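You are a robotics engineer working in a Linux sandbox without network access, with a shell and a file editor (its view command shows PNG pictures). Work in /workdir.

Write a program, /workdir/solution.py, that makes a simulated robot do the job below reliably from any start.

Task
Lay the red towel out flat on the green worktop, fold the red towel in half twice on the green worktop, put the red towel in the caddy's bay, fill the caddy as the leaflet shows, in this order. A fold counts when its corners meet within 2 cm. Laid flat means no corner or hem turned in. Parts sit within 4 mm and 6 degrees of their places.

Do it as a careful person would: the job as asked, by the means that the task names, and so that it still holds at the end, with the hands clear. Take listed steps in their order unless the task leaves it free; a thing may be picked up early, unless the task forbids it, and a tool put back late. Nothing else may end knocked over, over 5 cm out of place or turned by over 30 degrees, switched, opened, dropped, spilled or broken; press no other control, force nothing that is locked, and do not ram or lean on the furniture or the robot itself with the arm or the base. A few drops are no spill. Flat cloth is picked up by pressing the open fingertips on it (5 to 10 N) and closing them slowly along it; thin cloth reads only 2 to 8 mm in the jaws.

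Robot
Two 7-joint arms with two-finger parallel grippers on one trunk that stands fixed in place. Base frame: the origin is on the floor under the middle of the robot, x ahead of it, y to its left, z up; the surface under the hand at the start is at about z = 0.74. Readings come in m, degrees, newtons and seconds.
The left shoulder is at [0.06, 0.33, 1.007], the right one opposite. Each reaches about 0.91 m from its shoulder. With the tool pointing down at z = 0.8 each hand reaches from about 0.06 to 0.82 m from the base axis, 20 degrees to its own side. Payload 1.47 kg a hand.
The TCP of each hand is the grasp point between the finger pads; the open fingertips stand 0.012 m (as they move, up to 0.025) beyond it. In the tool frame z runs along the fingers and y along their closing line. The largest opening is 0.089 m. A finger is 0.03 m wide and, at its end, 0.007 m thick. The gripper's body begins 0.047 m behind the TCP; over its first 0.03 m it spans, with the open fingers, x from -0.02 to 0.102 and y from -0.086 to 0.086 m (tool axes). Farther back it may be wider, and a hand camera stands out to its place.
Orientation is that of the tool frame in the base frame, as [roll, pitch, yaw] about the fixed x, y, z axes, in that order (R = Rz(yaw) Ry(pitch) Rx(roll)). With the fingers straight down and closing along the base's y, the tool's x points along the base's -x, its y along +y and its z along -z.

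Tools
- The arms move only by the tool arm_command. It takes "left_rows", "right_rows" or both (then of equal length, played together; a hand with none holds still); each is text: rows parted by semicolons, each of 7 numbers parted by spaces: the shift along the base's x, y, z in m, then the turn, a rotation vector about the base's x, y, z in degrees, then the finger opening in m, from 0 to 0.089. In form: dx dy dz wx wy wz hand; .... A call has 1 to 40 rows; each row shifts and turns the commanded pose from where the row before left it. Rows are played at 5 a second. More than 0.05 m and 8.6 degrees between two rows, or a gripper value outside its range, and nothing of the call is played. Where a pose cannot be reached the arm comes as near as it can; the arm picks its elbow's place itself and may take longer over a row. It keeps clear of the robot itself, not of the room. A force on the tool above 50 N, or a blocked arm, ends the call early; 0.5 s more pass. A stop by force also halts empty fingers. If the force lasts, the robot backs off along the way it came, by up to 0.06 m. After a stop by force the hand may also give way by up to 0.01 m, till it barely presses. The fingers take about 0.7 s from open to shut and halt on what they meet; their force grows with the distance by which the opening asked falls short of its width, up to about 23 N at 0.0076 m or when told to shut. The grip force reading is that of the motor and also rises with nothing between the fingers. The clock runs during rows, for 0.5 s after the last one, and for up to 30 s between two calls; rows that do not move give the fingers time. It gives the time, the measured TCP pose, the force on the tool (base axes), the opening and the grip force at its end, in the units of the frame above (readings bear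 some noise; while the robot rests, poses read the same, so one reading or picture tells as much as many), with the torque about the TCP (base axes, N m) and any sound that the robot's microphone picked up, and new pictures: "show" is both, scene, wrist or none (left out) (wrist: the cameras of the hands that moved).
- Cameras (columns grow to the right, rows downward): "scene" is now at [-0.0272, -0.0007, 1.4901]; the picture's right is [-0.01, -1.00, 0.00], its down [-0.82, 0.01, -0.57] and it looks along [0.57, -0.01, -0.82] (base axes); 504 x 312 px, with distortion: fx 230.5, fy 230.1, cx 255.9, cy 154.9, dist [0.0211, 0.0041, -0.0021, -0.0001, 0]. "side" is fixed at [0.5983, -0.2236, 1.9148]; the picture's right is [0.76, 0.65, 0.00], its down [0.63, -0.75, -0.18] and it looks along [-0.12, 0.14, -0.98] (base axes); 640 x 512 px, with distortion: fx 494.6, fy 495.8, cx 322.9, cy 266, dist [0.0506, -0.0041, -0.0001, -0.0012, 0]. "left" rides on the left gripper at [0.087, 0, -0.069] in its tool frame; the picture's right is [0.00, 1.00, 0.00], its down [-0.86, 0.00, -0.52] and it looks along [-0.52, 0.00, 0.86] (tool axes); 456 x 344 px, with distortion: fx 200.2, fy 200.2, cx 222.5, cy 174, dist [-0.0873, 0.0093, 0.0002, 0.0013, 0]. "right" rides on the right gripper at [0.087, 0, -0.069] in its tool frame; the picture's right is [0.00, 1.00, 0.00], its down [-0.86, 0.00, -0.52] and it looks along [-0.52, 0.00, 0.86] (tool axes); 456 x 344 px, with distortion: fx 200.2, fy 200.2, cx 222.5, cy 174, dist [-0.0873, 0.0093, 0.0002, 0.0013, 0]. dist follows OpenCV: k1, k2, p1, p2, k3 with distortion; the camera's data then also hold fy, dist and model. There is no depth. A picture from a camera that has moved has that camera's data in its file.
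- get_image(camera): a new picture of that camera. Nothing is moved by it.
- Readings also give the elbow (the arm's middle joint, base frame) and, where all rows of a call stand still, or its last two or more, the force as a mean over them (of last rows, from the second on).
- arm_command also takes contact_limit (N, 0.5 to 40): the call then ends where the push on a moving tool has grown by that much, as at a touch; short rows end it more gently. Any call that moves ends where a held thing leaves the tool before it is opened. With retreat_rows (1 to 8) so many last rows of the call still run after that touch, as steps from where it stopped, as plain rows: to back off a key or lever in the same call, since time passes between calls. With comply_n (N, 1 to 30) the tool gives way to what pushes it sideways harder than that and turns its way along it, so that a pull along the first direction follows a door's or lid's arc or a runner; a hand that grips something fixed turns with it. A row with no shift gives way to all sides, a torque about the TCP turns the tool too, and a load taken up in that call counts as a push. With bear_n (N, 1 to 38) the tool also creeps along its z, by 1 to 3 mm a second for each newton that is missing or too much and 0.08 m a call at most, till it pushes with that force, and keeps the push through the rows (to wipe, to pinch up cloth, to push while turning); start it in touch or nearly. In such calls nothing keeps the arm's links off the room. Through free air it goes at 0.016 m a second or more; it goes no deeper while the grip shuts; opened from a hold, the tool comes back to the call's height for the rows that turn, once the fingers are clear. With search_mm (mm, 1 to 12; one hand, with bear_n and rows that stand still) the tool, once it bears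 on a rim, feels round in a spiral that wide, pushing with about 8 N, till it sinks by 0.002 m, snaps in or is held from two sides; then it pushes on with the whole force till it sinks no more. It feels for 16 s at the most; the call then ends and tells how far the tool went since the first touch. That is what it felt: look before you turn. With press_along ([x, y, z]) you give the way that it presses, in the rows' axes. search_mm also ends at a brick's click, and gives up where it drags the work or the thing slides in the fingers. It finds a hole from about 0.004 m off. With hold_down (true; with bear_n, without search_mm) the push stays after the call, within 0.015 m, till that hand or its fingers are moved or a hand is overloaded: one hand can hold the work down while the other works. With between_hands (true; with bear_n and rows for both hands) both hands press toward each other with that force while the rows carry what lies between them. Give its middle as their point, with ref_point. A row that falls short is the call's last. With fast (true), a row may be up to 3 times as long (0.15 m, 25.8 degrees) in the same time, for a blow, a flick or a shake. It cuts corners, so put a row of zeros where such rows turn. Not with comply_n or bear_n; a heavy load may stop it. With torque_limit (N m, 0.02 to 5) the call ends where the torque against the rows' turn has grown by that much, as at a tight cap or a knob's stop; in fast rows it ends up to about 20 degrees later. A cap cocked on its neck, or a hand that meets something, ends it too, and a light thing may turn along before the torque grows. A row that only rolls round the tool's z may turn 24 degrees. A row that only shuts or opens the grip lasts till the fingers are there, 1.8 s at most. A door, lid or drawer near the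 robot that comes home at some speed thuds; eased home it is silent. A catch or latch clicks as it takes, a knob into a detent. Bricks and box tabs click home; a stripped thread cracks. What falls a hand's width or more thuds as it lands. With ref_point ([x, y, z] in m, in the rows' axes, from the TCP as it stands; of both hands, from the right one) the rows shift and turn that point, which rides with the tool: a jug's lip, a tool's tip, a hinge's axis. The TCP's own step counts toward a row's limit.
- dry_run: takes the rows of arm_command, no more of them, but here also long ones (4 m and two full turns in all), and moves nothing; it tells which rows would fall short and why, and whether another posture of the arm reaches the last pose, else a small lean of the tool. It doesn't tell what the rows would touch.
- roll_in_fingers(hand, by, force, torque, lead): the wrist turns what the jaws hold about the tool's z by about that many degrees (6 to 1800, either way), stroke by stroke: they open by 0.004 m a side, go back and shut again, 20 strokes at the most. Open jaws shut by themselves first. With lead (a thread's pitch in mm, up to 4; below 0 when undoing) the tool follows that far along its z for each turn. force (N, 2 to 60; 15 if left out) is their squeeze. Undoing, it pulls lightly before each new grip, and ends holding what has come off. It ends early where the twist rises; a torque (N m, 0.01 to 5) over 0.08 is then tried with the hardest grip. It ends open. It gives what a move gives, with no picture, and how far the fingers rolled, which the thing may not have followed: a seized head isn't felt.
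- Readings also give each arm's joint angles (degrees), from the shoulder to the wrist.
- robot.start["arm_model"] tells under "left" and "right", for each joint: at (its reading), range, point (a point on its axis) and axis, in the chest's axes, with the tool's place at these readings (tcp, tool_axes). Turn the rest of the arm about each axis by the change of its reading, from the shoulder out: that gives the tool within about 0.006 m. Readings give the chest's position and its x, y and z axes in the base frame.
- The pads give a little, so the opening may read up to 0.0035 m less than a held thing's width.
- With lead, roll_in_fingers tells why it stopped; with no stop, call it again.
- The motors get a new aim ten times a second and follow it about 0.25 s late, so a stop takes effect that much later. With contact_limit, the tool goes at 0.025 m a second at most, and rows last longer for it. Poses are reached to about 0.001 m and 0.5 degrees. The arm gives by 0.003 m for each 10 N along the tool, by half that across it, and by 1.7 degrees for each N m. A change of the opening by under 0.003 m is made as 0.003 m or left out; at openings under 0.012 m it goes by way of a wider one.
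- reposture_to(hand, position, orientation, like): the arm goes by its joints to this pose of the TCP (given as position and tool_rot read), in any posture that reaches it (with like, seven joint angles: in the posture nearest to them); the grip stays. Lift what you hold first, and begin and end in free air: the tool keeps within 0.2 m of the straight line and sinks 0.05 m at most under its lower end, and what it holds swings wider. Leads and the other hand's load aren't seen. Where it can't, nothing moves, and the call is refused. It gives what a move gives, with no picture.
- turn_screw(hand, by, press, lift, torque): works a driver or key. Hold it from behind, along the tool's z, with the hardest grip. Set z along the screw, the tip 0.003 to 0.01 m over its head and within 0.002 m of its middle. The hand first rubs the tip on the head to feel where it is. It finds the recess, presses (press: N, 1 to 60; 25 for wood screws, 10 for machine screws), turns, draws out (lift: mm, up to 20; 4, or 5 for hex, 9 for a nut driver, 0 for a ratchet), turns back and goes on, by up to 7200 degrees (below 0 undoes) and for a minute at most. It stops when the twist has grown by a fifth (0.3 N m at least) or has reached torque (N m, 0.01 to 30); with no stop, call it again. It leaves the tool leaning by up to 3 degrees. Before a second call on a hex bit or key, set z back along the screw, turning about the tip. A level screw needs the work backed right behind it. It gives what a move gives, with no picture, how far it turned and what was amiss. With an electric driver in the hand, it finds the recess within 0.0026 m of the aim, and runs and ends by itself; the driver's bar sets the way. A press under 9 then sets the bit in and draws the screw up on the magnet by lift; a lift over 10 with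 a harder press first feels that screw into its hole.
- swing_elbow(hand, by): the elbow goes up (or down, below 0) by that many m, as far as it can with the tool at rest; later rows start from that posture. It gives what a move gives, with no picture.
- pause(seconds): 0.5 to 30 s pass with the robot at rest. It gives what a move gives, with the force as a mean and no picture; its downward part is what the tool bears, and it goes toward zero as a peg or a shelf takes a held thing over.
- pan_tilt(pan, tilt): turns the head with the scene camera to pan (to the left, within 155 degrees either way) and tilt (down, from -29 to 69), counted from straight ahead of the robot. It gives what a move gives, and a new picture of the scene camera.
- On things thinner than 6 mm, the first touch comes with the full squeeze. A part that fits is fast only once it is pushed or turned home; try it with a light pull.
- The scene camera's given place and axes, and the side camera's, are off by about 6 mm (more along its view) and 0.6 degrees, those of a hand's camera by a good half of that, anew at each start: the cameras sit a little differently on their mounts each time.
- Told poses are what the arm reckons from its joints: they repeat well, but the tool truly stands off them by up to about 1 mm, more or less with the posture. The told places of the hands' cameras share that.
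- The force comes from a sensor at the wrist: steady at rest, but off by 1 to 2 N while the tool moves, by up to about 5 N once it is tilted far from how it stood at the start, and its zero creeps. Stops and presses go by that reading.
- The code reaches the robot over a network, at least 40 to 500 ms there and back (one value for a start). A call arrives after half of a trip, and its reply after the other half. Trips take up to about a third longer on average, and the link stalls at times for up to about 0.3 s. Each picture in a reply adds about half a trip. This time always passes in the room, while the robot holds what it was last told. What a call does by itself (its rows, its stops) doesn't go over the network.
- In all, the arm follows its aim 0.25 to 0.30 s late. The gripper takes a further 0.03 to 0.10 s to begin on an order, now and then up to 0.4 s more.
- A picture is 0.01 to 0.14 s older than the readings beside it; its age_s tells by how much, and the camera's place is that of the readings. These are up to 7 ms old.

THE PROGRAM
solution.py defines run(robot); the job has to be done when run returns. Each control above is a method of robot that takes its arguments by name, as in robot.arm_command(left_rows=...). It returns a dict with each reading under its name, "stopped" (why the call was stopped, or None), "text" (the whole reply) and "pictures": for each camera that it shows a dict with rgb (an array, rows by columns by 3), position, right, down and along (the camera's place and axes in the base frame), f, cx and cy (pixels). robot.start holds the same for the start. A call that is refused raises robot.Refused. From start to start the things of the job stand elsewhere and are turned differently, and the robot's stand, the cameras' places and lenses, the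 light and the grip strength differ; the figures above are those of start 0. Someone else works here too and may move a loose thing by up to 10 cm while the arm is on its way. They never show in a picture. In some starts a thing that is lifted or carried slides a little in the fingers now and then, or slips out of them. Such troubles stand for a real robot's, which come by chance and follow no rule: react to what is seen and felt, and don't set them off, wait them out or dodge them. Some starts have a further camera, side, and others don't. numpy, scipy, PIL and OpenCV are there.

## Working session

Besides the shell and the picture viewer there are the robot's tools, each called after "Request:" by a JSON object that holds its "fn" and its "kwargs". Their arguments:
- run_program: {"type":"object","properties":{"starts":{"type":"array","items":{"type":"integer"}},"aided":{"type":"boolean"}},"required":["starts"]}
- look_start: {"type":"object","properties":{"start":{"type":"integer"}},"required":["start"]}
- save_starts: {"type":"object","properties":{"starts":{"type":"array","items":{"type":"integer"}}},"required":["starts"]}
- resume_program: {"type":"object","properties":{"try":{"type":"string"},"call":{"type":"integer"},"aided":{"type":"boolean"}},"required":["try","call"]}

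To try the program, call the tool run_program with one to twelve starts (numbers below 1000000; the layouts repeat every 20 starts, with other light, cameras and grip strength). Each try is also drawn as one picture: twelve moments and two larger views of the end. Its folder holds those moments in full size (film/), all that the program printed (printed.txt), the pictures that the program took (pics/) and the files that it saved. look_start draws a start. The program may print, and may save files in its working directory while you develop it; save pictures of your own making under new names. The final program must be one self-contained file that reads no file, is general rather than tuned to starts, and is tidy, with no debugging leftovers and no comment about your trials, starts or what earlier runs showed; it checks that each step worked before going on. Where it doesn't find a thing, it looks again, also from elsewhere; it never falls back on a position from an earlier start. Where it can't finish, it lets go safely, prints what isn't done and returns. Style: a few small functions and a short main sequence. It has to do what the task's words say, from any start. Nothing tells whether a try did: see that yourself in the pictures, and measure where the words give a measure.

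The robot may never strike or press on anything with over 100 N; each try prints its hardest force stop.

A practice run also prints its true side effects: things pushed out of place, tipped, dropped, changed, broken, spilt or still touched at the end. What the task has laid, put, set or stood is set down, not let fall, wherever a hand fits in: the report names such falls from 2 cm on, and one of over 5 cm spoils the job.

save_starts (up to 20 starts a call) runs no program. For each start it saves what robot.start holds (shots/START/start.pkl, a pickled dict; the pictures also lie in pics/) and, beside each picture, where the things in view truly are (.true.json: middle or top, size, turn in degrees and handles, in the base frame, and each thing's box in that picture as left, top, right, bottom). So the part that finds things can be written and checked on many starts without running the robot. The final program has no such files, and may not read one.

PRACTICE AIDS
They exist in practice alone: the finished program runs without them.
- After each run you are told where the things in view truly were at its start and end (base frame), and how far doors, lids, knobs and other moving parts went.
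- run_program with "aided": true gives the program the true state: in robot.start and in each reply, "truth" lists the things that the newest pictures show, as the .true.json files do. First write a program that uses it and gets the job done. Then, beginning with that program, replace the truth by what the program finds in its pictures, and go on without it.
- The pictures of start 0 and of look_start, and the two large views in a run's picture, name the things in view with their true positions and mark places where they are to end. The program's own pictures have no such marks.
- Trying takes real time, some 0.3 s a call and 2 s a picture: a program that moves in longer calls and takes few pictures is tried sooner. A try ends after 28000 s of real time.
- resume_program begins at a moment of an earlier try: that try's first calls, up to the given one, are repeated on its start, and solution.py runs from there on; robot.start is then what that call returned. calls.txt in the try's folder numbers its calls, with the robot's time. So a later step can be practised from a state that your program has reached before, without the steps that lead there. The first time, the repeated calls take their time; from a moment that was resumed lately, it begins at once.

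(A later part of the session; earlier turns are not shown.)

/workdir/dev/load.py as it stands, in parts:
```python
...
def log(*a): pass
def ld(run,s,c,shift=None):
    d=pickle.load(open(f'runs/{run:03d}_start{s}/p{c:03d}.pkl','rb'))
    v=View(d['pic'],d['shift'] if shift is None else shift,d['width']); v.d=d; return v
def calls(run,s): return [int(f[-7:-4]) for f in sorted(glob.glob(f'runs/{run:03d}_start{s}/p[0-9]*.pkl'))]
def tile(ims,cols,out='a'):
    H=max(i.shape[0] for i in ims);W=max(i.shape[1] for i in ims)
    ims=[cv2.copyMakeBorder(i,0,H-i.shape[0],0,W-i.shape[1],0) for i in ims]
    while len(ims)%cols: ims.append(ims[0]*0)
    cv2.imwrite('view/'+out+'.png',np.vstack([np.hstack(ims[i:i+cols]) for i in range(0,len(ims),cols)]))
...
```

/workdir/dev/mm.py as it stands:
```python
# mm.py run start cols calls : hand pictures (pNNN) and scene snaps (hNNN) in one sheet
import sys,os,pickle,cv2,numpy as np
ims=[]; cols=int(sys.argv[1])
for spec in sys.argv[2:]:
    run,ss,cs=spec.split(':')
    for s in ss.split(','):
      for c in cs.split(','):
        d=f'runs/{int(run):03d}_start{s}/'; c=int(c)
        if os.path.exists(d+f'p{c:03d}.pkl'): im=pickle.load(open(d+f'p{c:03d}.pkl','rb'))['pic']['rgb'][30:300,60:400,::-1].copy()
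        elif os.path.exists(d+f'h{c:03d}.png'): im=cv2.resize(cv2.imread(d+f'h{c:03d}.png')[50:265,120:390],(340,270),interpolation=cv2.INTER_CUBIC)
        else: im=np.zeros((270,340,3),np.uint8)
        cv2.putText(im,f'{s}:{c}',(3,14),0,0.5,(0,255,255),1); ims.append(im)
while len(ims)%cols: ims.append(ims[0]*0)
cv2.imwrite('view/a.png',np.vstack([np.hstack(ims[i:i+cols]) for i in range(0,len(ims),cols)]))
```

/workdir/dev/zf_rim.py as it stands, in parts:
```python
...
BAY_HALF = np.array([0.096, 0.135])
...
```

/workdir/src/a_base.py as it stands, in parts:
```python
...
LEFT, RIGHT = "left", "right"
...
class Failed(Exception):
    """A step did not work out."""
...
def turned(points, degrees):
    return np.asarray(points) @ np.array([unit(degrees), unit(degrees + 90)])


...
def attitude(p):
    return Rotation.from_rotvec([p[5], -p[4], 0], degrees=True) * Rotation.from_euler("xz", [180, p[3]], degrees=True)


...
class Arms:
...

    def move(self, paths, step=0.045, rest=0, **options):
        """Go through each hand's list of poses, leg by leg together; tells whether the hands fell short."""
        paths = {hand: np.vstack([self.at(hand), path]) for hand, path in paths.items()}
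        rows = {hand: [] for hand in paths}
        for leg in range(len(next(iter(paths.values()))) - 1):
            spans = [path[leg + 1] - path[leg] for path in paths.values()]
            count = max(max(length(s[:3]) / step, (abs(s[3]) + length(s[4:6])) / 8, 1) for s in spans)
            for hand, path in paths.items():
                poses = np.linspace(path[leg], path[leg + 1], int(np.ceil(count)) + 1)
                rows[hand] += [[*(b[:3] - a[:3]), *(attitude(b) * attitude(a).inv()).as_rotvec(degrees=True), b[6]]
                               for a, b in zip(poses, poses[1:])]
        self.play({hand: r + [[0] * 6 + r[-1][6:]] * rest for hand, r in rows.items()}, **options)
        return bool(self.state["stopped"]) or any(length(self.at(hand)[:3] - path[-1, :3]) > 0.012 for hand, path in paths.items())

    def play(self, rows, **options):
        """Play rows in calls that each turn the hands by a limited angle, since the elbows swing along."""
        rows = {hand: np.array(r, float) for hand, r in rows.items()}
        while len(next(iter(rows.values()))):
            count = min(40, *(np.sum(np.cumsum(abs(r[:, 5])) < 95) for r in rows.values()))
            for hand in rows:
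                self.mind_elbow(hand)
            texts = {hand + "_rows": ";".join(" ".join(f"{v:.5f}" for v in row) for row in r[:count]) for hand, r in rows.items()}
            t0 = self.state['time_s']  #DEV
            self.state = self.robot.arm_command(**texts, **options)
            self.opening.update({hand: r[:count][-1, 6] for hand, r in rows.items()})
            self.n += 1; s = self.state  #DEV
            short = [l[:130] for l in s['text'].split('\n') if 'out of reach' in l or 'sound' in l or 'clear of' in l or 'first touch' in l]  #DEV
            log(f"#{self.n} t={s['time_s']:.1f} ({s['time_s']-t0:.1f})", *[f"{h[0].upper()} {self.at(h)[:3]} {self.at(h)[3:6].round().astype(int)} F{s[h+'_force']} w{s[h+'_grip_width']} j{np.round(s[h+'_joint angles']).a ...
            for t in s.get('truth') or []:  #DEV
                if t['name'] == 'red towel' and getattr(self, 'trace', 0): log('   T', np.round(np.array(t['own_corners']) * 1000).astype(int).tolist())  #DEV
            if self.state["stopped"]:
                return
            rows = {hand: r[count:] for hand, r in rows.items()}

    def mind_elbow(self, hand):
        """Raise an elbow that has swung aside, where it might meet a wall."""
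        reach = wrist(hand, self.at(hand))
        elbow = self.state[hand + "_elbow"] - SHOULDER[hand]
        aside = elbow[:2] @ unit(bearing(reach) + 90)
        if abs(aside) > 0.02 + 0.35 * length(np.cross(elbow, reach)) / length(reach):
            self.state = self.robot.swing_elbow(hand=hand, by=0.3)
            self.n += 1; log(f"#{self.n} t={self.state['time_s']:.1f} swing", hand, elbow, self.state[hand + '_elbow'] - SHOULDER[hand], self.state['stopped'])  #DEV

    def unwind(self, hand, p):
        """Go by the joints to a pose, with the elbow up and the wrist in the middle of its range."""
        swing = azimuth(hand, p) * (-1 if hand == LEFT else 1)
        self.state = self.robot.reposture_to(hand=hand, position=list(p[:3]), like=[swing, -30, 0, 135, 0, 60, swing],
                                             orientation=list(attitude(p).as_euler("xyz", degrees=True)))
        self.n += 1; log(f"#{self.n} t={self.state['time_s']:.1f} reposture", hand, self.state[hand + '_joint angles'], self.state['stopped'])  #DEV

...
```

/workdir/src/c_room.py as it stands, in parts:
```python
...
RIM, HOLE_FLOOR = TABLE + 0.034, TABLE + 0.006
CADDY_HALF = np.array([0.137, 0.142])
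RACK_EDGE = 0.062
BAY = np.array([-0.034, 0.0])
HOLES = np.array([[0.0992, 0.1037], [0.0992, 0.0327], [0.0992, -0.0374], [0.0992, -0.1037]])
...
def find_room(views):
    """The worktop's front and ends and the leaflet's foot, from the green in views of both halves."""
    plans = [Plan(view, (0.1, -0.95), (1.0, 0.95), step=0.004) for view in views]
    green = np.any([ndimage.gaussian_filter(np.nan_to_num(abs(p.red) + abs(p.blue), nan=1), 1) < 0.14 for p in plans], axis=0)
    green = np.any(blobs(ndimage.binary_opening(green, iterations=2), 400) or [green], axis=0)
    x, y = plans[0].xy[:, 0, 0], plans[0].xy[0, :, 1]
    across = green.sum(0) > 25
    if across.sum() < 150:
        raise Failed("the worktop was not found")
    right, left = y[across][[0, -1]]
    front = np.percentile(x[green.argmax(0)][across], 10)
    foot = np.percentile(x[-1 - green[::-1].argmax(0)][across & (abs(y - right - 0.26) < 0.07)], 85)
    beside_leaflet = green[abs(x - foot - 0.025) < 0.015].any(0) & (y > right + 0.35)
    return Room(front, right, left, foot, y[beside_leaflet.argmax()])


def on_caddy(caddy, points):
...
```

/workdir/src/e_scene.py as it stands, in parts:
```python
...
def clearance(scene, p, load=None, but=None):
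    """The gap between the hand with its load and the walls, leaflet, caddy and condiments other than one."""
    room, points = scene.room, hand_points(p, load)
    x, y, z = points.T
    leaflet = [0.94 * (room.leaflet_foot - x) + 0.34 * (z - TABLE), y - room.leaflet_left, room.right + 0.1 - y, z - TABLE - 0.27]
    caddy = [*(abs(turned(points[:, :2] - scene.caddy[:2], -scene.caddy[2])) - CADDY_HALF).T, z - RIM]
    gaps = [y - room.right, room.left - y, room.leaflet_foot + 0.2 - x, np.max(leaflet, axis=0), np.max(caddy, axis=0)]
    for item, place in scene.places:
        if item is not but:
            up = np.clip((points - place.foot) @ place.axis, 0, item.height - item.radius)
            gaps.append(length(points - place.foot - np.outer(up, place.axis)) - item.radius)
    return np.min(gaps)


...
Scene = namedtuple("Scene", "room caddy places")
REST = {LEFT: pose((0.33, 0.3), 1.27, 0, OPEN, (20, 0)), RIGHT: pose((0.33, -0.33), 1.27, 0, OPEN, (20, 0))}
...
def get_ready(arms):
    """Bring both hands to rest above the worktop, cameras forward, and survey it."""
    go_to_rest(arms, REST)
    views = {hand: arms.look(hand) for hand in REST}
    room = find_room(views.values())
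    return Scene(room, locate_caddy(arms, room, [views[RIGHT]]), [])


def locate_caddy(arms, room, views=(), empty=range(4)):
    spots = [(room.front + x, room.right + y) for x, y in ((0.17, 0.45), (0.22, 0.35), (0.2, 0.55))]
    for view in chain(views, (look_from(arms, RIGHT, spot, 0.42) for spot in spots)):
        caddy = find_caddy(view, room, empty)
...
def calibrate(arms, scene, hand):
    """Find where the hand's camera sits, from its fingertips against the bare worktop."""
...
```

```bash
cd /workdir; for d in runs/019_start* runs/020_start*; do grep -B2 -i -E "left the|slip|leave" $d/log.txt | grep -E "^#" | tail -6 | sed -E "s/ j\[.*\]//; s/ F\[[^]]*\]//" | cut -c1-170 | sed "s|^|${d#runs/} |"; done; cat runs/020_start0/printed.txt; ls runs/020_start0 | head -20
```

```text
019_start17 #57 t=106.9 (1.6) R [ 0.608 -0.574  0.853] [90  0  0] w0.0377 
019_start17 #58 look right [[499, 439, 741], [441, 332, 773], [554, 245, 741], [669, 412, 741]] 0.29
019_start17 #59 t=109.4 (2.5) R [ 0.54  -0.481  0.988] [119   0   0] w0.0 stopped in row 8 (right hand): the held thing left the tool; the commanded pose is now the measured one
019_start2 #36 t=58.3 (1.4) R [ 0.615 -0.574  0.854] [140   0   0] w0.0464 
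019_start2 #37 look right [[543, 437, 741], [489, 319, 745], [586, 237, 741], [718, 403, 741]] 0.32
019_start2 #38 t=59.9 (1.6) R [ 0.614 -0.574  0.897] [140   0   0] w0.0143 stopped in row 3 (right hand): the held thing left the tool; the commanded pose is now the measured one
019_start2 #49 t=73.9 (1.5) R [ 0.401 -0.536  0.853] [90  0  0] w0.0381 
019_start2 #50 look right [[543, 437, 741], [489, 319, 745], [586, 237, 741], [718, 403, 741]] 0.32
019_start2 #51 t=77.1 (3.2) R [ 0.468 -0.386  0.989] [141   0   0] w0.0 stopped in row 11 (right hand): the held thing left the tool; the commanded pose is now the measured one
019_start6 #49 t=77.0 (1.9) R [ 0.474 -0.661  0.854] [90  0  0] w0.0056 stopped in row 3 (right hand): the held thing left the tool; the commanded pose is now the measured one
019_start6 #58 t=90.6 (1.5) R [ 0.572 -0.513  0.809] [140   0   0] w0.038 
019_start6 #59 look right [[506, 434, 741], [430, 304, 741], [553, 225, 741], [695, 439, 741]] 0.35
019_start6 #60 t=92.6 (2.0) R [ 0.572 -0.513  0.854] [140   0   0] w0.0 stopped in row 3 (right hand): the held thing left the tool; the commanded pose is now the measured one
019_start6 #61 look right [[506, 434, 741], [430, 304, 741], [553, 225, 741], [695, 439, 741]] 0.35
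019_start6 #62 t=93.9 (1.3) R [ 0.573 -0.514  0.889] [140   0   0] w0.0 stopped in row 1 (right hand): the held thing left the tool; the commanded pose is now the measured one
020_start0 #61 t=140.3 (1.7) R [ 0.379 -0.552  0.808] [130   0   0] w0.0381 
020_start0 #62 t=144.5 (4.2) R [ 0.379 -0.552  0.952] [130   0   0] w0.0 stopped in row 9 (right hand): the held thing left the tool; the commanded pose is now the measured one
020_start2 #62 t=133.9 (1.4) R [ 0.4   -0.536  0.808] [130   0   0] w0.0375 
020_start2 #63 t=135.6 (1.7) R [ 0.419 -0.493  0.854] [137   0   0] w0.0 stopped in row 6 (right hand): the held thing left the tool; the commanded pose is now the measured one
020_start2 #76 t=164.4 (1.7) R [ 0.401 -0.533  0.808] [130   0   0] w0.0373 
020_start2 #77 t=167.1 (2.7) R [ 0.456 -0.405  0.854] [153   0   0] w0.0 stopped in row 11 (right hand): the held thing left the tool; the commanded pose is now the measured one
020_start6 #45 t=98.7 (1.6) R [ 0.392 -0.654  0.854] [90  0  0] w0.0468 
020_start6 #46 t=100.5 (1.8) R [ 0.397 -0.64   0.9  ] [93  0  0] w0.012 stopped in row 4 (right hand): the held thing left the tool; the commanded pose is now the measured one
the salt pot lies where the hand does not fit
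calls.txt
film
film.png
log.txt
p004.pkl
p005.pkl
p007.pkl
p010.pkl
p013.pkl
p015.pkl
p017.pkl
p020.pkl
p022.pkl
p024.pkl
p026.pkl
p036.pkl
p038.pkl
p040.pkl
p042.pkl
p052.pkl
```

```bash
cd /workdir; cat dev/load.py; ls shots | head -30 | tr '\n' ' '; python3 - <<'P'
import json,glob
for s in range(20):
    fs=sorted(glob.glob(f'shots/{s}/pics/*.true.json'))
    th={}
    for f in fs:
        d=json.load(open(f))
        for t in (d if isinstance(d,list) else d.get('things',d.get('truth',[]))): th[t['name']]=t
    if s==0: print({k:{a:b for a,b in v.items() if a not in('box','name')} for k,v in th.items() if 'leaf' in k or 'top' in k})
    g=lambda n:[round(x,2) for x in (th[n].get('centre') or th[n].get('top'))[:2]] if n in th else None
    print(s,*[f"{n[:4]}{g(n)}" for n in th if n!='red towel'])
P
```

```text
import glob,sys
for f in sorted(glob.glob('src/[a-y]_*.py')): exec(compile(open(f).read(),f,'exec'))
def log(*a): pass
def ld(run,s,c,shift=None):
    d=pickle.load(open(f'runs/{run:03d}_start{s}/p{c:03d}.pkl','rb'))
    v=View(d['pic'],d['shift'] if shift is None else shift,d['width']); v.d=d; return v
def calls(run,s): return [int(f[-7:-4]) for f in sorted(glob.glob(f'runs/{run:03d}_start{s}/p[0-9]*.pkl'))]
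def tile(ims,cols,out='a'):
    H=max(i.shape[0] for i in ims);W=max(i.shape[1] for i in ims)
    ims=[cv2.copyMakeBorder(i,0,H-i.shape[0],0,W-i.shape[1],0) for i in ims]
    while len(ims)%cols: ims.append(ims[0]*0)
    cv2.imwrite('view/'+out+'.png',np.vstack([np.hstack(ims[i:i+cols]) for i in range(0,len(ims),cols)]))
S19=(2,3,5,6,9,11,12,13,14,15,17,18)
0 1 10 11 12 13 14 15 16 17 18 19 2 3 4 5 6 7 8 9 {'green worktop': {'top': [0.56, 0.0, 0.74], 'size': [1.37, 0.56], 'yaw': 90.0}, 'leaflet': {'centre': [0.729, -0.312, 0.873], 'size': [0.42, 0.193, 0.265], 'yaw': -90.0, 'tilt': 0, 'foot_top_z': [0.74, 1.005]}}
0 gree[0.56, 0.0] cadd[0.45, -0.22] barb[0.45, -0.25] ketc[0.45, -0.47] must[0.46, -0.55] salt[0.38, -0.55] pepp[0.36, -0.47] leaf[0.73, -0.31]
1 gree[0.66, -0.05] cadd[0.54, -0.29] barb[0.54, -0.32] ketc[0.46, -0.67] must[0.41, -0.53] salt[0.65, -0.57] pepp[0.56, -0.55]
2 gree[0.61, 0.0] cadd[0.51, -0.23] barb[0.51, -0.26] ketc[0.49, -0.58] must[0.61, -0.57] salt[0.4, -0.54] pepp[0.53, -0.5] leaf[0.77, -0.34]
3 gree[0.56, 0.0] cadd[0.47, -0.24] barb[0.47, -0.28] ketc[0.43, -0.59] must[0.34, -0.51] salt[0.46, -0.49] pepp[0.56, -0.58] leaf[0.73, -0.35]
4 gree[0.46, 0.0] cadd[0.35, -0.2] barb[0.36, -0.23] ketc[0.33, -0.62] must[0.45, -0.47] salt[0.45, -0.58] pepp[0.33, -0.52] leaf[0.63, -0.34]
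5 gree[0.61, -0.05] cadd[0.51, -0.29] barb[0.51, -0.33] ketc[0.63, -0.54] must[0.47, -0.61] salt[0.56, -0.63] pepp[0.54, -0.52] leaf[0.78, -0.39]
6 gree[0.56, -0.05] cadd[0.46, -0.21] barb[0.46, -0.25] ketc[0.46, -0.51] must[0.39, -0.65] salt[0.47, -0.66] pepp[0.57, -0.51] leaf[0.73, -0.39]
7 gree[0.46, 0.05] cadd[0.34, -0.21] barb[0.34, -0.24] ketc[0.37, -0.46] must[0.24, -0.43] salt[0.44, -0.47] pepp[0.33, -0.53] leaf[0.61, -0.28]
8 gree[0.61, -0.1] cadd[0.53, -0.33] barb[0.49, -0.34] ketc[0.47, -0.53] must[0.59, -0.57] salt[0.64, -0.66] pepp[0.43, -0.63]
9 gree[0.46, -0.1] cadd[0.34, -0.27] barb[0.35, -0.3] ketc[0.31, -0.54] must[0.38, -0.61] salt[0.48, -0.54] pepp[0.33, -0.69]
10 gree[0.61, -0.1] cadd[0.5, -0.29] barb[0.5, -0.33] ketc[0.41, -0.66] must[0.49, -0.58] salt[0.63, -0.57] pepp[0.66, -0.66]
11 gree[0.51, 0.0] cadd[0.4, -0.18] barb[0.4, -0.22] ketc[0.39, -0.42] must[0.4, -0.58] salt[0.5, -0.45] pepp[0.49, -0.59] leaf[0.68, -0.34]
12 gree[0.56, 0.05] cadd[0.46, -0.18] barb[0.45, -0.21] ketc[0.44, -0.55] must[0.43, -0.45] salt[0.54, -0.42] pepp[0.33, -0.5] leaf[0.73, -0.27]
13 gree[0.66, -0.05] cadd[0.57, -0.23] barb[0.56, -0.26] ketc[0.5, -0.67] must[0.44, -0.6] salt[0.66, -0.51] pepp[0.43, -0.47]
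14 gree[0.51, -0.05] cadd[0.4, -0.22] barb[0.4, -0.25] ketc[0.29, -0.48] must[0.4, -0.52] salt[0.32, -0.58] pepp[0.44, -0.62]
15 gree[0.66, -0.1] cadd[0.54, -0.27] barb[0.54, -0.3] ketc[0.5, -0.68] must[0.55, -0.52] salt[0.65, -0.5] pepp[0.47, -0.56]
16 gree[0.61, -0.05] cadd[0.51, -0.27] barb[0.52, -0.31] ketc[0.49, -0.51] must[0.41, -0.58] salt[0.56, -0.55] pepp[0.57, -0.63]
17 gree[0.61, -0.05] cadd[0.5, -0.25] barb[0.5, -0.28] ketc[0.55, -0.49] must[0.38, -0.52] salt[0.61, -0.57] pepp[0.53, -0.59]
18 gree[0.56, -0.1] cadd[0.51, -0.37] barb[0.47, -0.36] ketc[0.53, -0.56] must[0.47, -0.7] salt[0.47, -0.56] pepp[0.36, -0.68] leaf[0.73, -0.44]
19 gree[0.61, -0.05] cadd[0.49, -0.28] barb[0.49, -0.31] ketc[0.43, -0.51] must[0.44, -0.64] salt[0.58, -0.56] pepp[0.59, -0.63] leaf[0.77, -0.35]
```

```bash
cd /workdir; python3 - <<'P'
import glob,re,collections
R=collections.defaultdict(set)
for d in sorted(glob.glob('runs/0[2-4]*_start*')):
    try: t=open(d+'/log.txt').read()
    except: continue
    m=re.search(r'Room\((.*?)\), caddy',t,re.S)
    if m:
        v=[float(x) for x in re.findall(r'\((-?[\d.]+)\)',m[1]+')')]
        R[int(d.split('start')[1])%20].add((round(v[3]-v[0],2),round(v[4]-v[1],2)))
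for k in sorted(R): print(k,sorted(R[k]))
P
python3 - <<'P'
import os; os.chdir('/workdir')
exec(open('dev/load.py').read())
tile([ld(20,10,c).picture['rgb'][...,::-1] for c in (4,5)]+[ld(20,2,c).picture['rgb'][...,::-1] for c in calls(20,2)[-2:]],2)
P
```

```text
0 [(0.36, 0.57), (0.36, 0.58), (0.36, 0.59), (0.37, 0.58), (0.37, 0.59)]
1 [(0.36, 0.54), (0.37, 0.56)]
2 [(0.35, 0.56), (0.35, 0.57), (0.36, 0.55), (0.36, 0.56)]
3 [(0.36, 0.54), (0.37, 0.56)]
4 [(0.36, 0.55), (0.36, 0.56), (0.37, 0.56), (0.38, 0.56)]
5 [(0.36, 0.55), (0.36, 0.56)]
6 [(0.36, 0.55), (0.36, 0.56), (0.37, 0.56)]
7 [(0.34, 0.56), (0.34, 0.57)]
8 [(0.36, 0.5), (0.36, 0.51), (0.37, 0.51), (0.37, 0.52)]
9 [(0.36, 0.54), (0.36, 0.55), (0.36, 0.56), (0.37, 0.55)]
10 [(0.45, 0.69), (0.46, 0.68), (0.46, 0.69)]
11 [(0.36, 0.56), (0.37, 0.56)]
12 [(0.36, 0.56), (0.36, 0.57), (0.36, 0.58)]
13 [(0.37, 0.55), (0.37, 0.56), (0.38, 0.56)]
14 [(0.37, 0.59), (0.37, 0.6), (0.38, 0.6)]
15 [(0.35, 0.59), (0.36, 0.59), (0.36, 0.6)]
16 [(0.36, 0.56), (0.37, 0.55), (0.37, 0.56)]
17 [(0.36, 0.54), (0.37, 0.52), (0.37, 0.53)]
18 [(0.36, 0.55), (0.37, 0.56), (0.38, 0.57)]
19 [(0.35, 0.6)]
```

View /workdir/view/a.png

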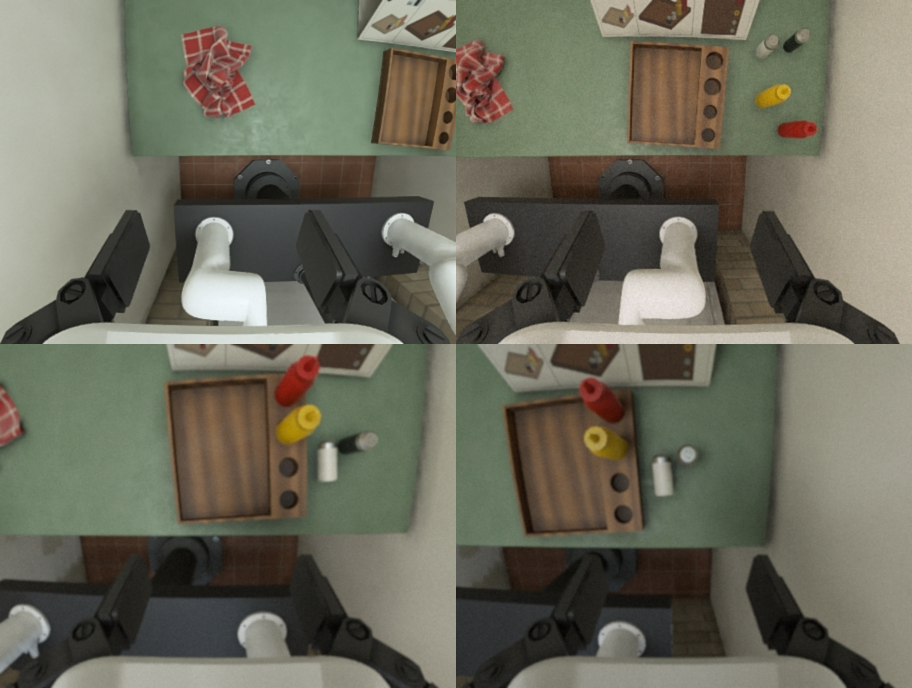

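```bash
cd /workdir; grep -E "^#[0-9]+ (look right|snap)|pinched" runs/049_start51/log.txt | tail -9 | cut -c1-150;  grep -E "^#[0-9]+ (look right|snap)|pinched" runs/049_start55/log.txt | tail -9 | cut -c1-150; grep -E "^#[0-9]+ (look right|snap)|pinched" runs/049_start45/log.txt | sed -n 5,12p | cut -c1-150
```

```text
pinched [0.0024, 0.0028]
#45 snap [[407, 452, 745], [402, 443, 741], [400, 6, 745], [406, 17, 745]] doubled
#56 look right [[395, 357, 744], [390, 347, 741], [359, -9, 828], [356, 3, 824]] 0.26
pinched [0.0024, 0.0024]
#61 look right [[395, 357, 744], [390, 347, 741], [358, -10, 828], [356, 3, 824]] 0.26
pinched [0.0024, 0.0024]
#66 look right [[395, 357, 744], [390, 347, 741], [358, -10, 828], [356, 3, 823]] 0.26
pinched [0.0024, 0.0024]
#70 snap [[395, 357, 744], [390, 347, 741], [358, -10, 828], [356, 3, 824]] failed
pinched [0.0029, 0.0029]
#58 snap [[539, 357, 746], [538, 354, 741], [533, -83, 742], [538, -79, 748]] doubled
#69 look right [[525, 257, 746], [524, 255, 741], [487, -97, 826], [493, -93, 825]] 0.26
pinched [0.0024, 0.0024]
#74 look right [[525, 257, 746], [524, 255, 741], [487, -97, 825], [492, -93, 825]] 0.26
pinched [0.0024, 0.0024]
#79 look right [[525, 257, 746], [524, 255, 741], [487, -97, 825], [493, -93, 825]] 0.26
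pinched [0.0024, 0.0024]
#83 snap [[525, 257, 746], [524, 255, 741], [487, -97, 825], [493, -93, 825]] failed
#58 snap [[497, 378, 742], [493, 377, 741], [492, -60, 742], [496, -59, 743]] doubled
#69 look right [[482, 277, 742], [478, 276, 741], [446, -74, 826], [447, -74, 826]] 0.27
pinched [0.0024, 0.0028]
#74 look right [[482, 277, 742], [478, 276, 741], [438, -73, 825], [455, -74, 831]] 0.34
#81 look right [[499, 104, 743], [496, 103, 741], [497, 93, 760], [478, 102, 763]] 0.26
#85 look right [[499, 104, 743], [496, 103, 741], [499, 100, 750], [485, 110, 748]] 0.26
pinched [0.0112]
#89 snap [[479, 110, 742], [476, 109, 741], [468, 106, 746], [464, 116, 744]] gripped
```

```bash
cd /workdir; python3 dev/mm.py 4 49:51:56,61 49:55:69,74 49:45:69,74 49:56:69,74; grep -E "^#(5[6-9]|6[0-1]) " runs/049_start51/log.txt | sed -E "s/ j\[.*\]//" | cut -c1-150
```

```text
#56 look right [[395, 357, 744], [390, 347, 741], [359, -9, 828], [356, 3, 824]] 0.26
#57 t=150.0 (2.4) R [0.326 0.006 0.903] [-90  -1  70] F[0.2, -0.2, 0.4] w0.0888 
#58 t=152.4 (2.4) R [0.345 0.005 0.904] [-90   0  70] F[-0.6, 0.1, 0.2] w0.0024 
#59 t=153.7 (1.3) R [0.344 0.006 0.904] [-90   0  70] F[0.0, 0.0, 0.4] w0.0496 
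#60 t=155.5 (1.8) R [ 0.316 -0.079  0.934] [-90   0  70] F[0.0, 0.0, 0.2] w0.0888 
#61 look right [[395, 357, 744], [390, 347, 741], [358, -10, 828], [356, 3, 824]] 0.26
```

View /workdir/view/a.png

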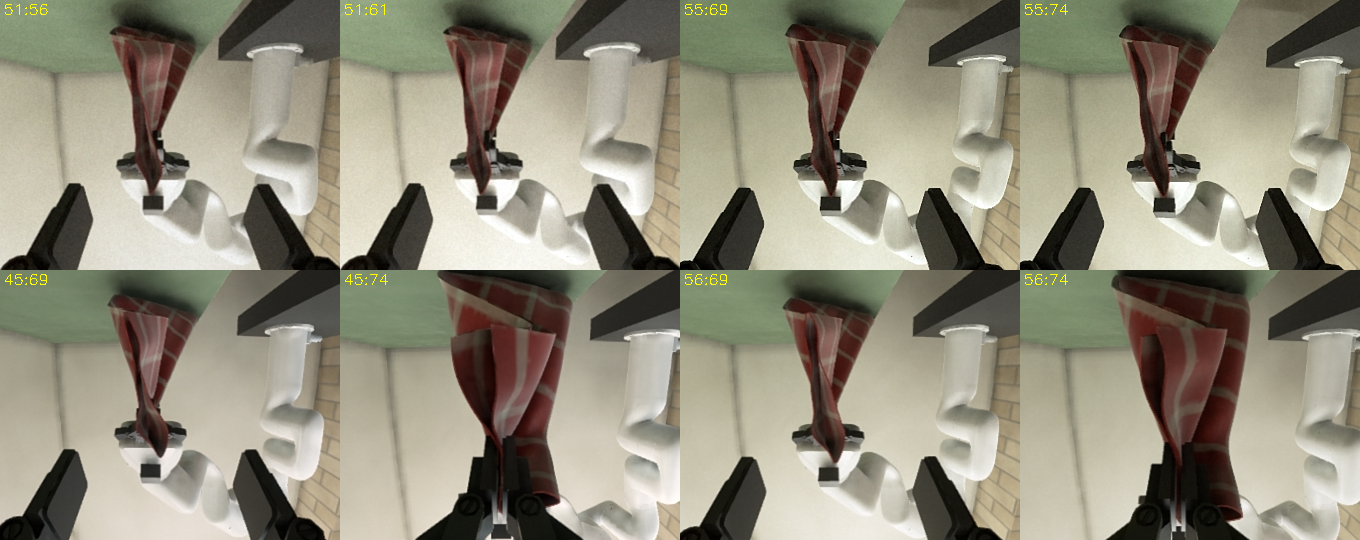

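```bash
cd /workdir; for r in 46 48; do python3 dev/t28.py $r | grep -E "^[0-9]" | sed -E 's/.*(p[0-9]+,[0-9]+ F1 [^ ]+)/\1/' | cut -c1-110; done; python3 dev/t28.py 46 | grep -E "stack|corner" | cut -c1-170
```

```text
p23,23 F1 5,-1|6,0 p23,29 
p23,23 F1 -5,-1|-4,-3 p23,27 
p24,24 F1 -9,-5|-8,-5 p24,28 
p28,24 F1 6,-3|5,-2 p24,28 
p32,23 F1 6,-6|5,-5 p23,29 
50 f11.4 f56.3 f10.5 f58.6 #104 FAILED the towel did not come to lie flat failed MAX 525
55 f3.5 f5.4 tugs3 shear7,4 p89,29 p36 F1 -27,0|-7,3 p24,29 
p55,25 F1 -4,-4|-4,-4 p25,27 
p23,23 F1 -4,1|-4,-1 p23,32 
p24,24 F1 -4,-1|-4,-4 p24,27 
p25,25 F1 5,-2|10,-3 p25,28 
p25,25 F1 5,-3|4,-4 p25,29 
p25,65 F1 -2,-11|-32,-10 p22,29 
p23,23 F1 2,3|3,1 p23,29 
p24,24 F1 -7,-9|-8,-10 p24,28 
p24,24 F1 4,0|4,2 p24,28 
p23,23 F1 4,-6|25,-5 p23,29 REC 
p29,24 F1 2,1|1,-2 p24,29 
p27,27 F1 1,1|3,-2 p23,27 
p29,29 F1 -4,-1|-4,-5 p24,19 
p25,65 F1 -1,-4|-2,-7 p25,27 
p23,29 F1 6,2|3,3 p23,20 
p24,24 F1 -5,-4|-7,-3 p24,21 
p25,29 F1 3,-4|4,-4 p25,29 
   #109 corner 496,120,87 -3,7|5,-1 #112 [70,45]>-12,-3 #114 [54,42]>9,-10 #116 [66,33]>-10,11 #118 [53,44]>12,-10 
   #122 stack 163,226 -11,13|5,-1 halves -10,8 MAX 24 p81 gripped MAX 19 hanging MAX 13 in bay MAX 16 #134 stowed MAX 28
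   #135 corner 445,162,89 -4,-1|0,-1 #138 [70,45]>-6,-6 #140 [63,39]>1,-7 #142 [64,32]>-3,17 #144 [61,49]>2,-10 
   #148 stack 164,225 -4,-1|12,-10 halves 10,-6 MAX 21 p80 gripped MAX 18 hanging MAX 13 in bay MAX 12 #160 stowed MAX 6
   #78 corner 409,218,90 -8,-5|2,-18 #81 [70,45]>-7,-4 #83 [61,41]>1,-7 #85 [62,34]>-2,7 #87 [59,41]>2,-9 
   #91 stack 159,227 -9,-5|8,-8 halves 8,-4 MAX 17 p68 gripped MAX 12 hanging MAX 222 in bay MAX 88 #104 stowed MAX 90
   #79 corner 446,184,87 -3,6|5,-1 #82 [70,45]>-13,1 #84 [53,46]>8,-12 #86 [64,34]>-4,6 #88 [58,40]>1,-1 
   #92 stack 159,243 -30,15|5,-2 halves 4,-38 MAX 51 p48 gripped MAX 47 hanging MAX 332 in bay MAX 260 #105 stowed MAX 274
   #78 corner 489,109,87 0,2|4,-5 #81 [70,45]>-9,-1 #83 [58,44]>7,-9 #85 [67,34]>-2,6 #87 [64,40]>-1,-2 
   #91 stack 162,233 -11,-8|4,-5 halves -6,0 MAX 14 p115 gripped MAX 14 hanging MAX 22 in bay MAX 23 #104 stowed MAX 21
   #80 corner 550,128,88 -26,2|2,-9 #83 [70,45]>-10,-13 #85 [57,32]>1,-9 #87 [59,24]>2,7 #89 [62,30]>-1,-4 
   #93 stack 170,238 -27,1|18,-13 halves 10,7 MAX 33 p100 gripped MAX 18 hanging MAX 19 in bay MAX 21 #105 stowed MAX 27
   #103 corner 446,90,89 -4,-3|-1,-1 #106 [70,45]>-11,-7 #108 [56,38]>1,-9 #110 [58,29]>1,-7 #112 [60,22]>-4,22 
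   #116 stack 154,238 -4,-3|8,-6 halves 0,26 MAX 31 p53 gripped MAX 30 hanging MAX 256 in bay MAX 275 #129 stowed MAX 276
   #81 corner 440,192,89 -3,1|-1,-12 #85 [70,45]>-7,-9 #87 [61,36]>-4,10 #89 [56,46]>4,-16 #91 [61,30]>-3,17 
   #95 stack 155,237 -4,1|10,-9 halves 0,26 MAX 32 p43 gripped MAX 28 hanging MAX 232 in bay MAX 110 #108 stowed MAX 106
   #94 corner 411,194,88 -4,-1|3,-6 #97 [70,45]>-5,-7 #99 [63,38]>0,-7 #101 [63,31]>-4,10 #103 [58,41]>3,-7 
   #107 stack 157,233 -4,0|25,-14 halves -8,11 MAX 29 p60 gripped MAX 17 hanging MAX 32 in bay MAX 35 #120 stowed MAX 47
   #115 corner 411,142,87 -5,16|9,-4 #118 [70,45]>-5,-7 #120 [63,38]>0,-4 
   #124 stack 158,228 -4,7|9,-5 halves -10,2 MAX 18 p73 gripped MAX 12 hanging MAX 14 in bay MAX 14 #136 stowed MAX 9
   #80 corner 548,192,87 -3,4|3,-4 #83 [70,45]>-11,1 #85 [56,46]>7,-12 #87 [65,34]>-5,14 #89 [58,47]>4,-10 
   #93 stack 165,223 -7,11|3,-4 halves -12,8 MAX 23 p72 gripped MAX 17 hanging MAX 14 in bay MAX 13 #105 stowed MAX 26
```

```bash
cd /workdir; cp src/g_towel.py dev/g_towel_049.py; python3 - <<'P'
import re
def sub(f,a,b):
    t=open(f).read(); assert t.count(a)==1,(f,a,t.count(a)); open(f,'w').write(t.replace(a,b))
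# base: refusals become failures
sub('src/a_base.py','''    def move(self, paths,''','''    def call(self, control, **arguments):
        try:
            self.state = control(**arguments)
        except self.robot.Refused as refusal:
            raise Failed(f"the robot refused a move ({refusal})")

    def move(self, paths,''')
sub('src/a_base.py','self.state = self.robot.arm_command(**texts, **options)','self.call(self.robot.arm_command, **texts, **options)')
sub('src/a_base.py','self.state = self.robot.swing_elbow(hand=hand, by=0.3)','self.call(self.robot.swing_elbow, hand=hand, by=0.3)')
sub('src/a_base.py','''        self.state = self.robot.reposture_to(hand=hand, position=list(p[:3]), like=[swing, -30, 0, 135, 0, 60, swing],
                                             orientation=list(attitude(p).as_euler("xyz", degrees=True)))''','''        self.call(self.robot.reposture_to, hand=hand, position=list(p[:3]), like=[swing, -30, 0, 135, 0, 60, swing],
                  orientation=list(attitude(p).as_euler("xyz", degrees=True)))''')
# room
sub('src/c_room.py','''    if across.sum() < 150:
        raise Failed("the worktop was not found")
    right, left = y[across][[0, -1]]
    front = np.percentile(x[green.argmax(0)][across], 10)
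    foot = np.percentile(x[-1 - green[::-1].argmax(0)][across & (abs(y - right - 0.26) < 0.07)], 85)
''','''    if across.sum() < 150:
        raise Failed("the worktop was not found")
    right, left = y[across][[0, -1]]
    front, backs = np.percentile(x[green.argmax(0)][across], 10), x[-1 - green[::-1].argmax(0)]
    before_leaflet = across & (abs(y - right - 0.38) < 0.19) & (abs(backs - front - 0.35) < 0.06)
    if not before_leaflet.any():
        raise Failed("the leaflet was not found")
    foot = np.percentile(backs[before_leaflet], 75)
''')
sub('src/c_room.py','BAY = np.array([-0.034, 0.0])','BAY, BAY_HALF = np.array([-0.034, 0.0]), np.array([0.096, 0.135])')
sub('src/e_scene.py','''    caddy = [*(abs(turned(points[:, :2] - scene.caddy[:2], -scene.caddy[2])) - CADDY_HALF).T, z - RIM]
    gaps = [y - room.right, room.left - y, room.leaflet_foot + 0.2 - x, np.max(leaflet, axis=0), np.max(caddy, axis=0)]
''','''    local = turned(points[:, :2] - scene.caddy[:2], -scene.caddy[2])
    caddy, stowed = [*(abs(local) - CADDY_HALF).T, z - RIM], [*(abs(local - BAY) - BAY_HALF + 0.02).T, z - RIM - 0.02]
    gaps = [y - room.right, room.left - y, room.leaflet_foot + 0.2 - x, *(np.max(sides, axis=0) for sides in (leaflet, caddy, stowed))]
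''')
sub('src/e_scene.py','''    room = find_room(views.values())
    return Scene(room, locate_caddy(arms, room, [views[RIGHT]]), [])
''','''    room = find_room(views.values())
    scene = Scene(room, locate_caddy(arms, room, [views[RIGHT]]), [])
    log(scene)  #DEV
    for hand in REST:
        calibrate(arms, scene, hand)
    return scene
''')
sub('src/e_scene.py','and survey it."""','survey it and check the cameras."""')
P
python3 - <<'P'
import os; os.chdir('/workdir')
exec(open('dev/load.py').read())
import collections
R=collections.defaultdict(list)
for d in sorted(glob.glob('runs/0[2-4]*_start*')):
    run,s=int(d[5:8]),int(d.split('start')[1])
    cs=calls(run,s)[:2]
    if len(cs)<2 or cs[0]>6 or len(R[s%20])>=4: continue
    vs=[ld(run,s,c) for c in cs]
    if vs[0].d['hand']==vs[1].d['hand']: continue
    try: r=find_room(vs); R[s%20].append((round(float(r[3]-r[0]),3),round(float(r[4]-r[1]),2)))
    except Failed as e: R[s%20].append(str(e))
for k in sorted(R): print(k,R[k])
P
```

```text
0 [(0.364, 0.58), (0.364, 0.58), (0.364, 0.58), (0.368, 0.59)]
1 [(0.368, 0.56), (0.368, 0.56), (0.368, 0.56), (0.356, 0.54)]
2 [(0.356, 0.55), (0.352, 0.55), (0.354, 0.48), (0.352, 0.55)]
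3 [(0.364, 0.54), (0.364, 0.54), (0.364, 0.54), (0.368, 0.56)]
4 [(0.364, 0.55), (0.364, 0.55), (0.368, 0.56), (0.364, 0.55)]
5 [(0.364, 0.55), (0.364, 0.56), (0.364, 0.55), (0.364, 0.56)]
6 [(0.368, 0.56), (0.364, 0.56), (0.364, 0.55), (0.364, 0.55)]
7 [(0.34, 0.56), (0.34, 0.56), (0.34, 0.56), (0.34, 0.56)]
8 [(0.36, 0.5), (0.36, 0.5), (0.36, 0.51), (0.372, 0.52)]
9 [(0.364, 0.56), (0.364, 0.55), (0.364, 0.56), (0.364, 0.55)]
10 [(0.348, 0.68), (0.344, 0.68), (0.344, 0.68), (0.34, 0.68)]
11 [(0.368, 0.56), (0.364, 0.56), (0.368, 0.56), (0.368, 0.56)]
12 [(0.364, 0.56), (0.364, 0.56), (0.36, 0.58), (0.364, 0.56)]
13 [(0.372, 0.56), (0.38, 0.56), (0.376, 0.56), (0.376, 0.56)]
14 [(0.376, 0.6), (0.376, 0.6), (0.368, 0.59), (0.368, 0.6)]
15 [(0.352, 0.59), (0.364, 0.59), (0.364, 0.6), (0.364, 0.6)]
16 [(0.364, 0.56), (0.364, 0.56), (0.364, 0.56), (0.368, 0.55)]
17 [(0.372, 0.52), (0.372, 0.52), (0.368, 0.52), (0.364, 0.54)]
18 [(0.368, 0.56), (0.368, 0.56), (0.368, 0.56), (0.38, 0.57)]
19 [(0.352, 0.6), (0.352, 0.6), (0.352, 0.6), (0.352, 0.6)]
```

```bash
cd /workdir; sed -i 's/green\[abs(x - foot - 0.025) < 0.015\].any(0)/green[abs(x - foot - 0.04) < 0.012].any(0)/' src/c_room.py; python3 - <<'P'
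import os; os.chdir('/workdir')
exec(open('dev/load.py').read())
import collections
R=collections.defaultdict(list)
for d in sorted(glob.glob('runs/0[2-4]*_start*')):
    run,s=int(d[5:8]),int(d.split('start')[1])
    cs=calls(run,s)[:2]
    if len(cs)<2 or cs[0]>6 or len(R[s%20])>=8: continue
    vs=[ld(run,s,c) for c in cs]
    if vs[0].d['hand']==vs[1].d['hand']: continue
    try: r=find_room(vs); R[s%20].append(round(float(r[4]-r[1]),2))
    except Failed as e: R[s%20].append(str(e))
print({k:sorted(set(R[k])) for k in sorted(R)})
P
```

```text
{0: [0.58, 0.59], 1: [0.54, 0.56], 2: [0.55, 0.56, 0.57], 3: [0.54, 0.56], 4: [0.55, 0.56], 5: [0.55, 0.56], 6: [0.55, 0.56], 7: [0.56, 0.57, 0.58], 8: [0.51, 0.52], 9: [0.55, 0.56], 10: [-0.76, 0.68], 11: [0.56, 0.57], 12: [0.56, 0.58], 13: [0.55, 0.56], 14: [0.59, 0.6], 15: [0.59, 0.6], 16: [0.55, 0.56, 0.57], 17: [0.52, 0.53, 0.54], 18: [0.55, 0.56, 0.57], 19: [0.61]}
```

```bash
cd /workdir; python3 - <<'P'
import os; os.chdir('/workdir')
exec(open('dev/load.py').read())
for d in sorted(glob.glob('runs/0[2-4]*_start*0')):
    run,s=int(d[5:8]),int(d.split('start')[1])
    if s%20!=10: continue
    cs=calls(run,s)[:2]
    if len(cs)<2 or cs[0]>6: continue
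    vs=[ld(run,s,c) for c in cs]
    r=find_room(vs); print(run,s,np.array(r))
    if r[4]-r[1]<0: tile([v.picture['rgb'][...,::-1] for v in vs],2)
P
```

```text
20 10 [ 0.324 -0.786  0.59   0.672 -0.11 ]
31 30 [ 0.328 -0.786  0.594  0.672 -0.106]
37 50 [ 0.324 -0.79   0.598  0.668 -0.106]
38 50 [ 0.328 -0.19   0.59   0.668 -0.95 ]
39 50 [ 0.328 -0.19   0.606  0.668 -0.95 ]
40 50 [ 0.328 -0.19   0.59   0.668 -0.95 ]
41 50 [ 0.328 -0.19   0.59   0.668 -0.95 ]
42 50 [ 0.328 -0.19   0.59   0.668 -0.95 ]
43 50 [ 0.328 -0.19   0.59   0.668 -0.95 ]
44 50 [ 0.328 -0.19   0.59   0.668 -0.95 ]Traceback (most recent call last):
  File "<stdin>", line 9, in <module>
  File "src/c_room.py", line 22, in find_room
    raise Failed("the worktop was not found")
Failed: the worktop was not found
```

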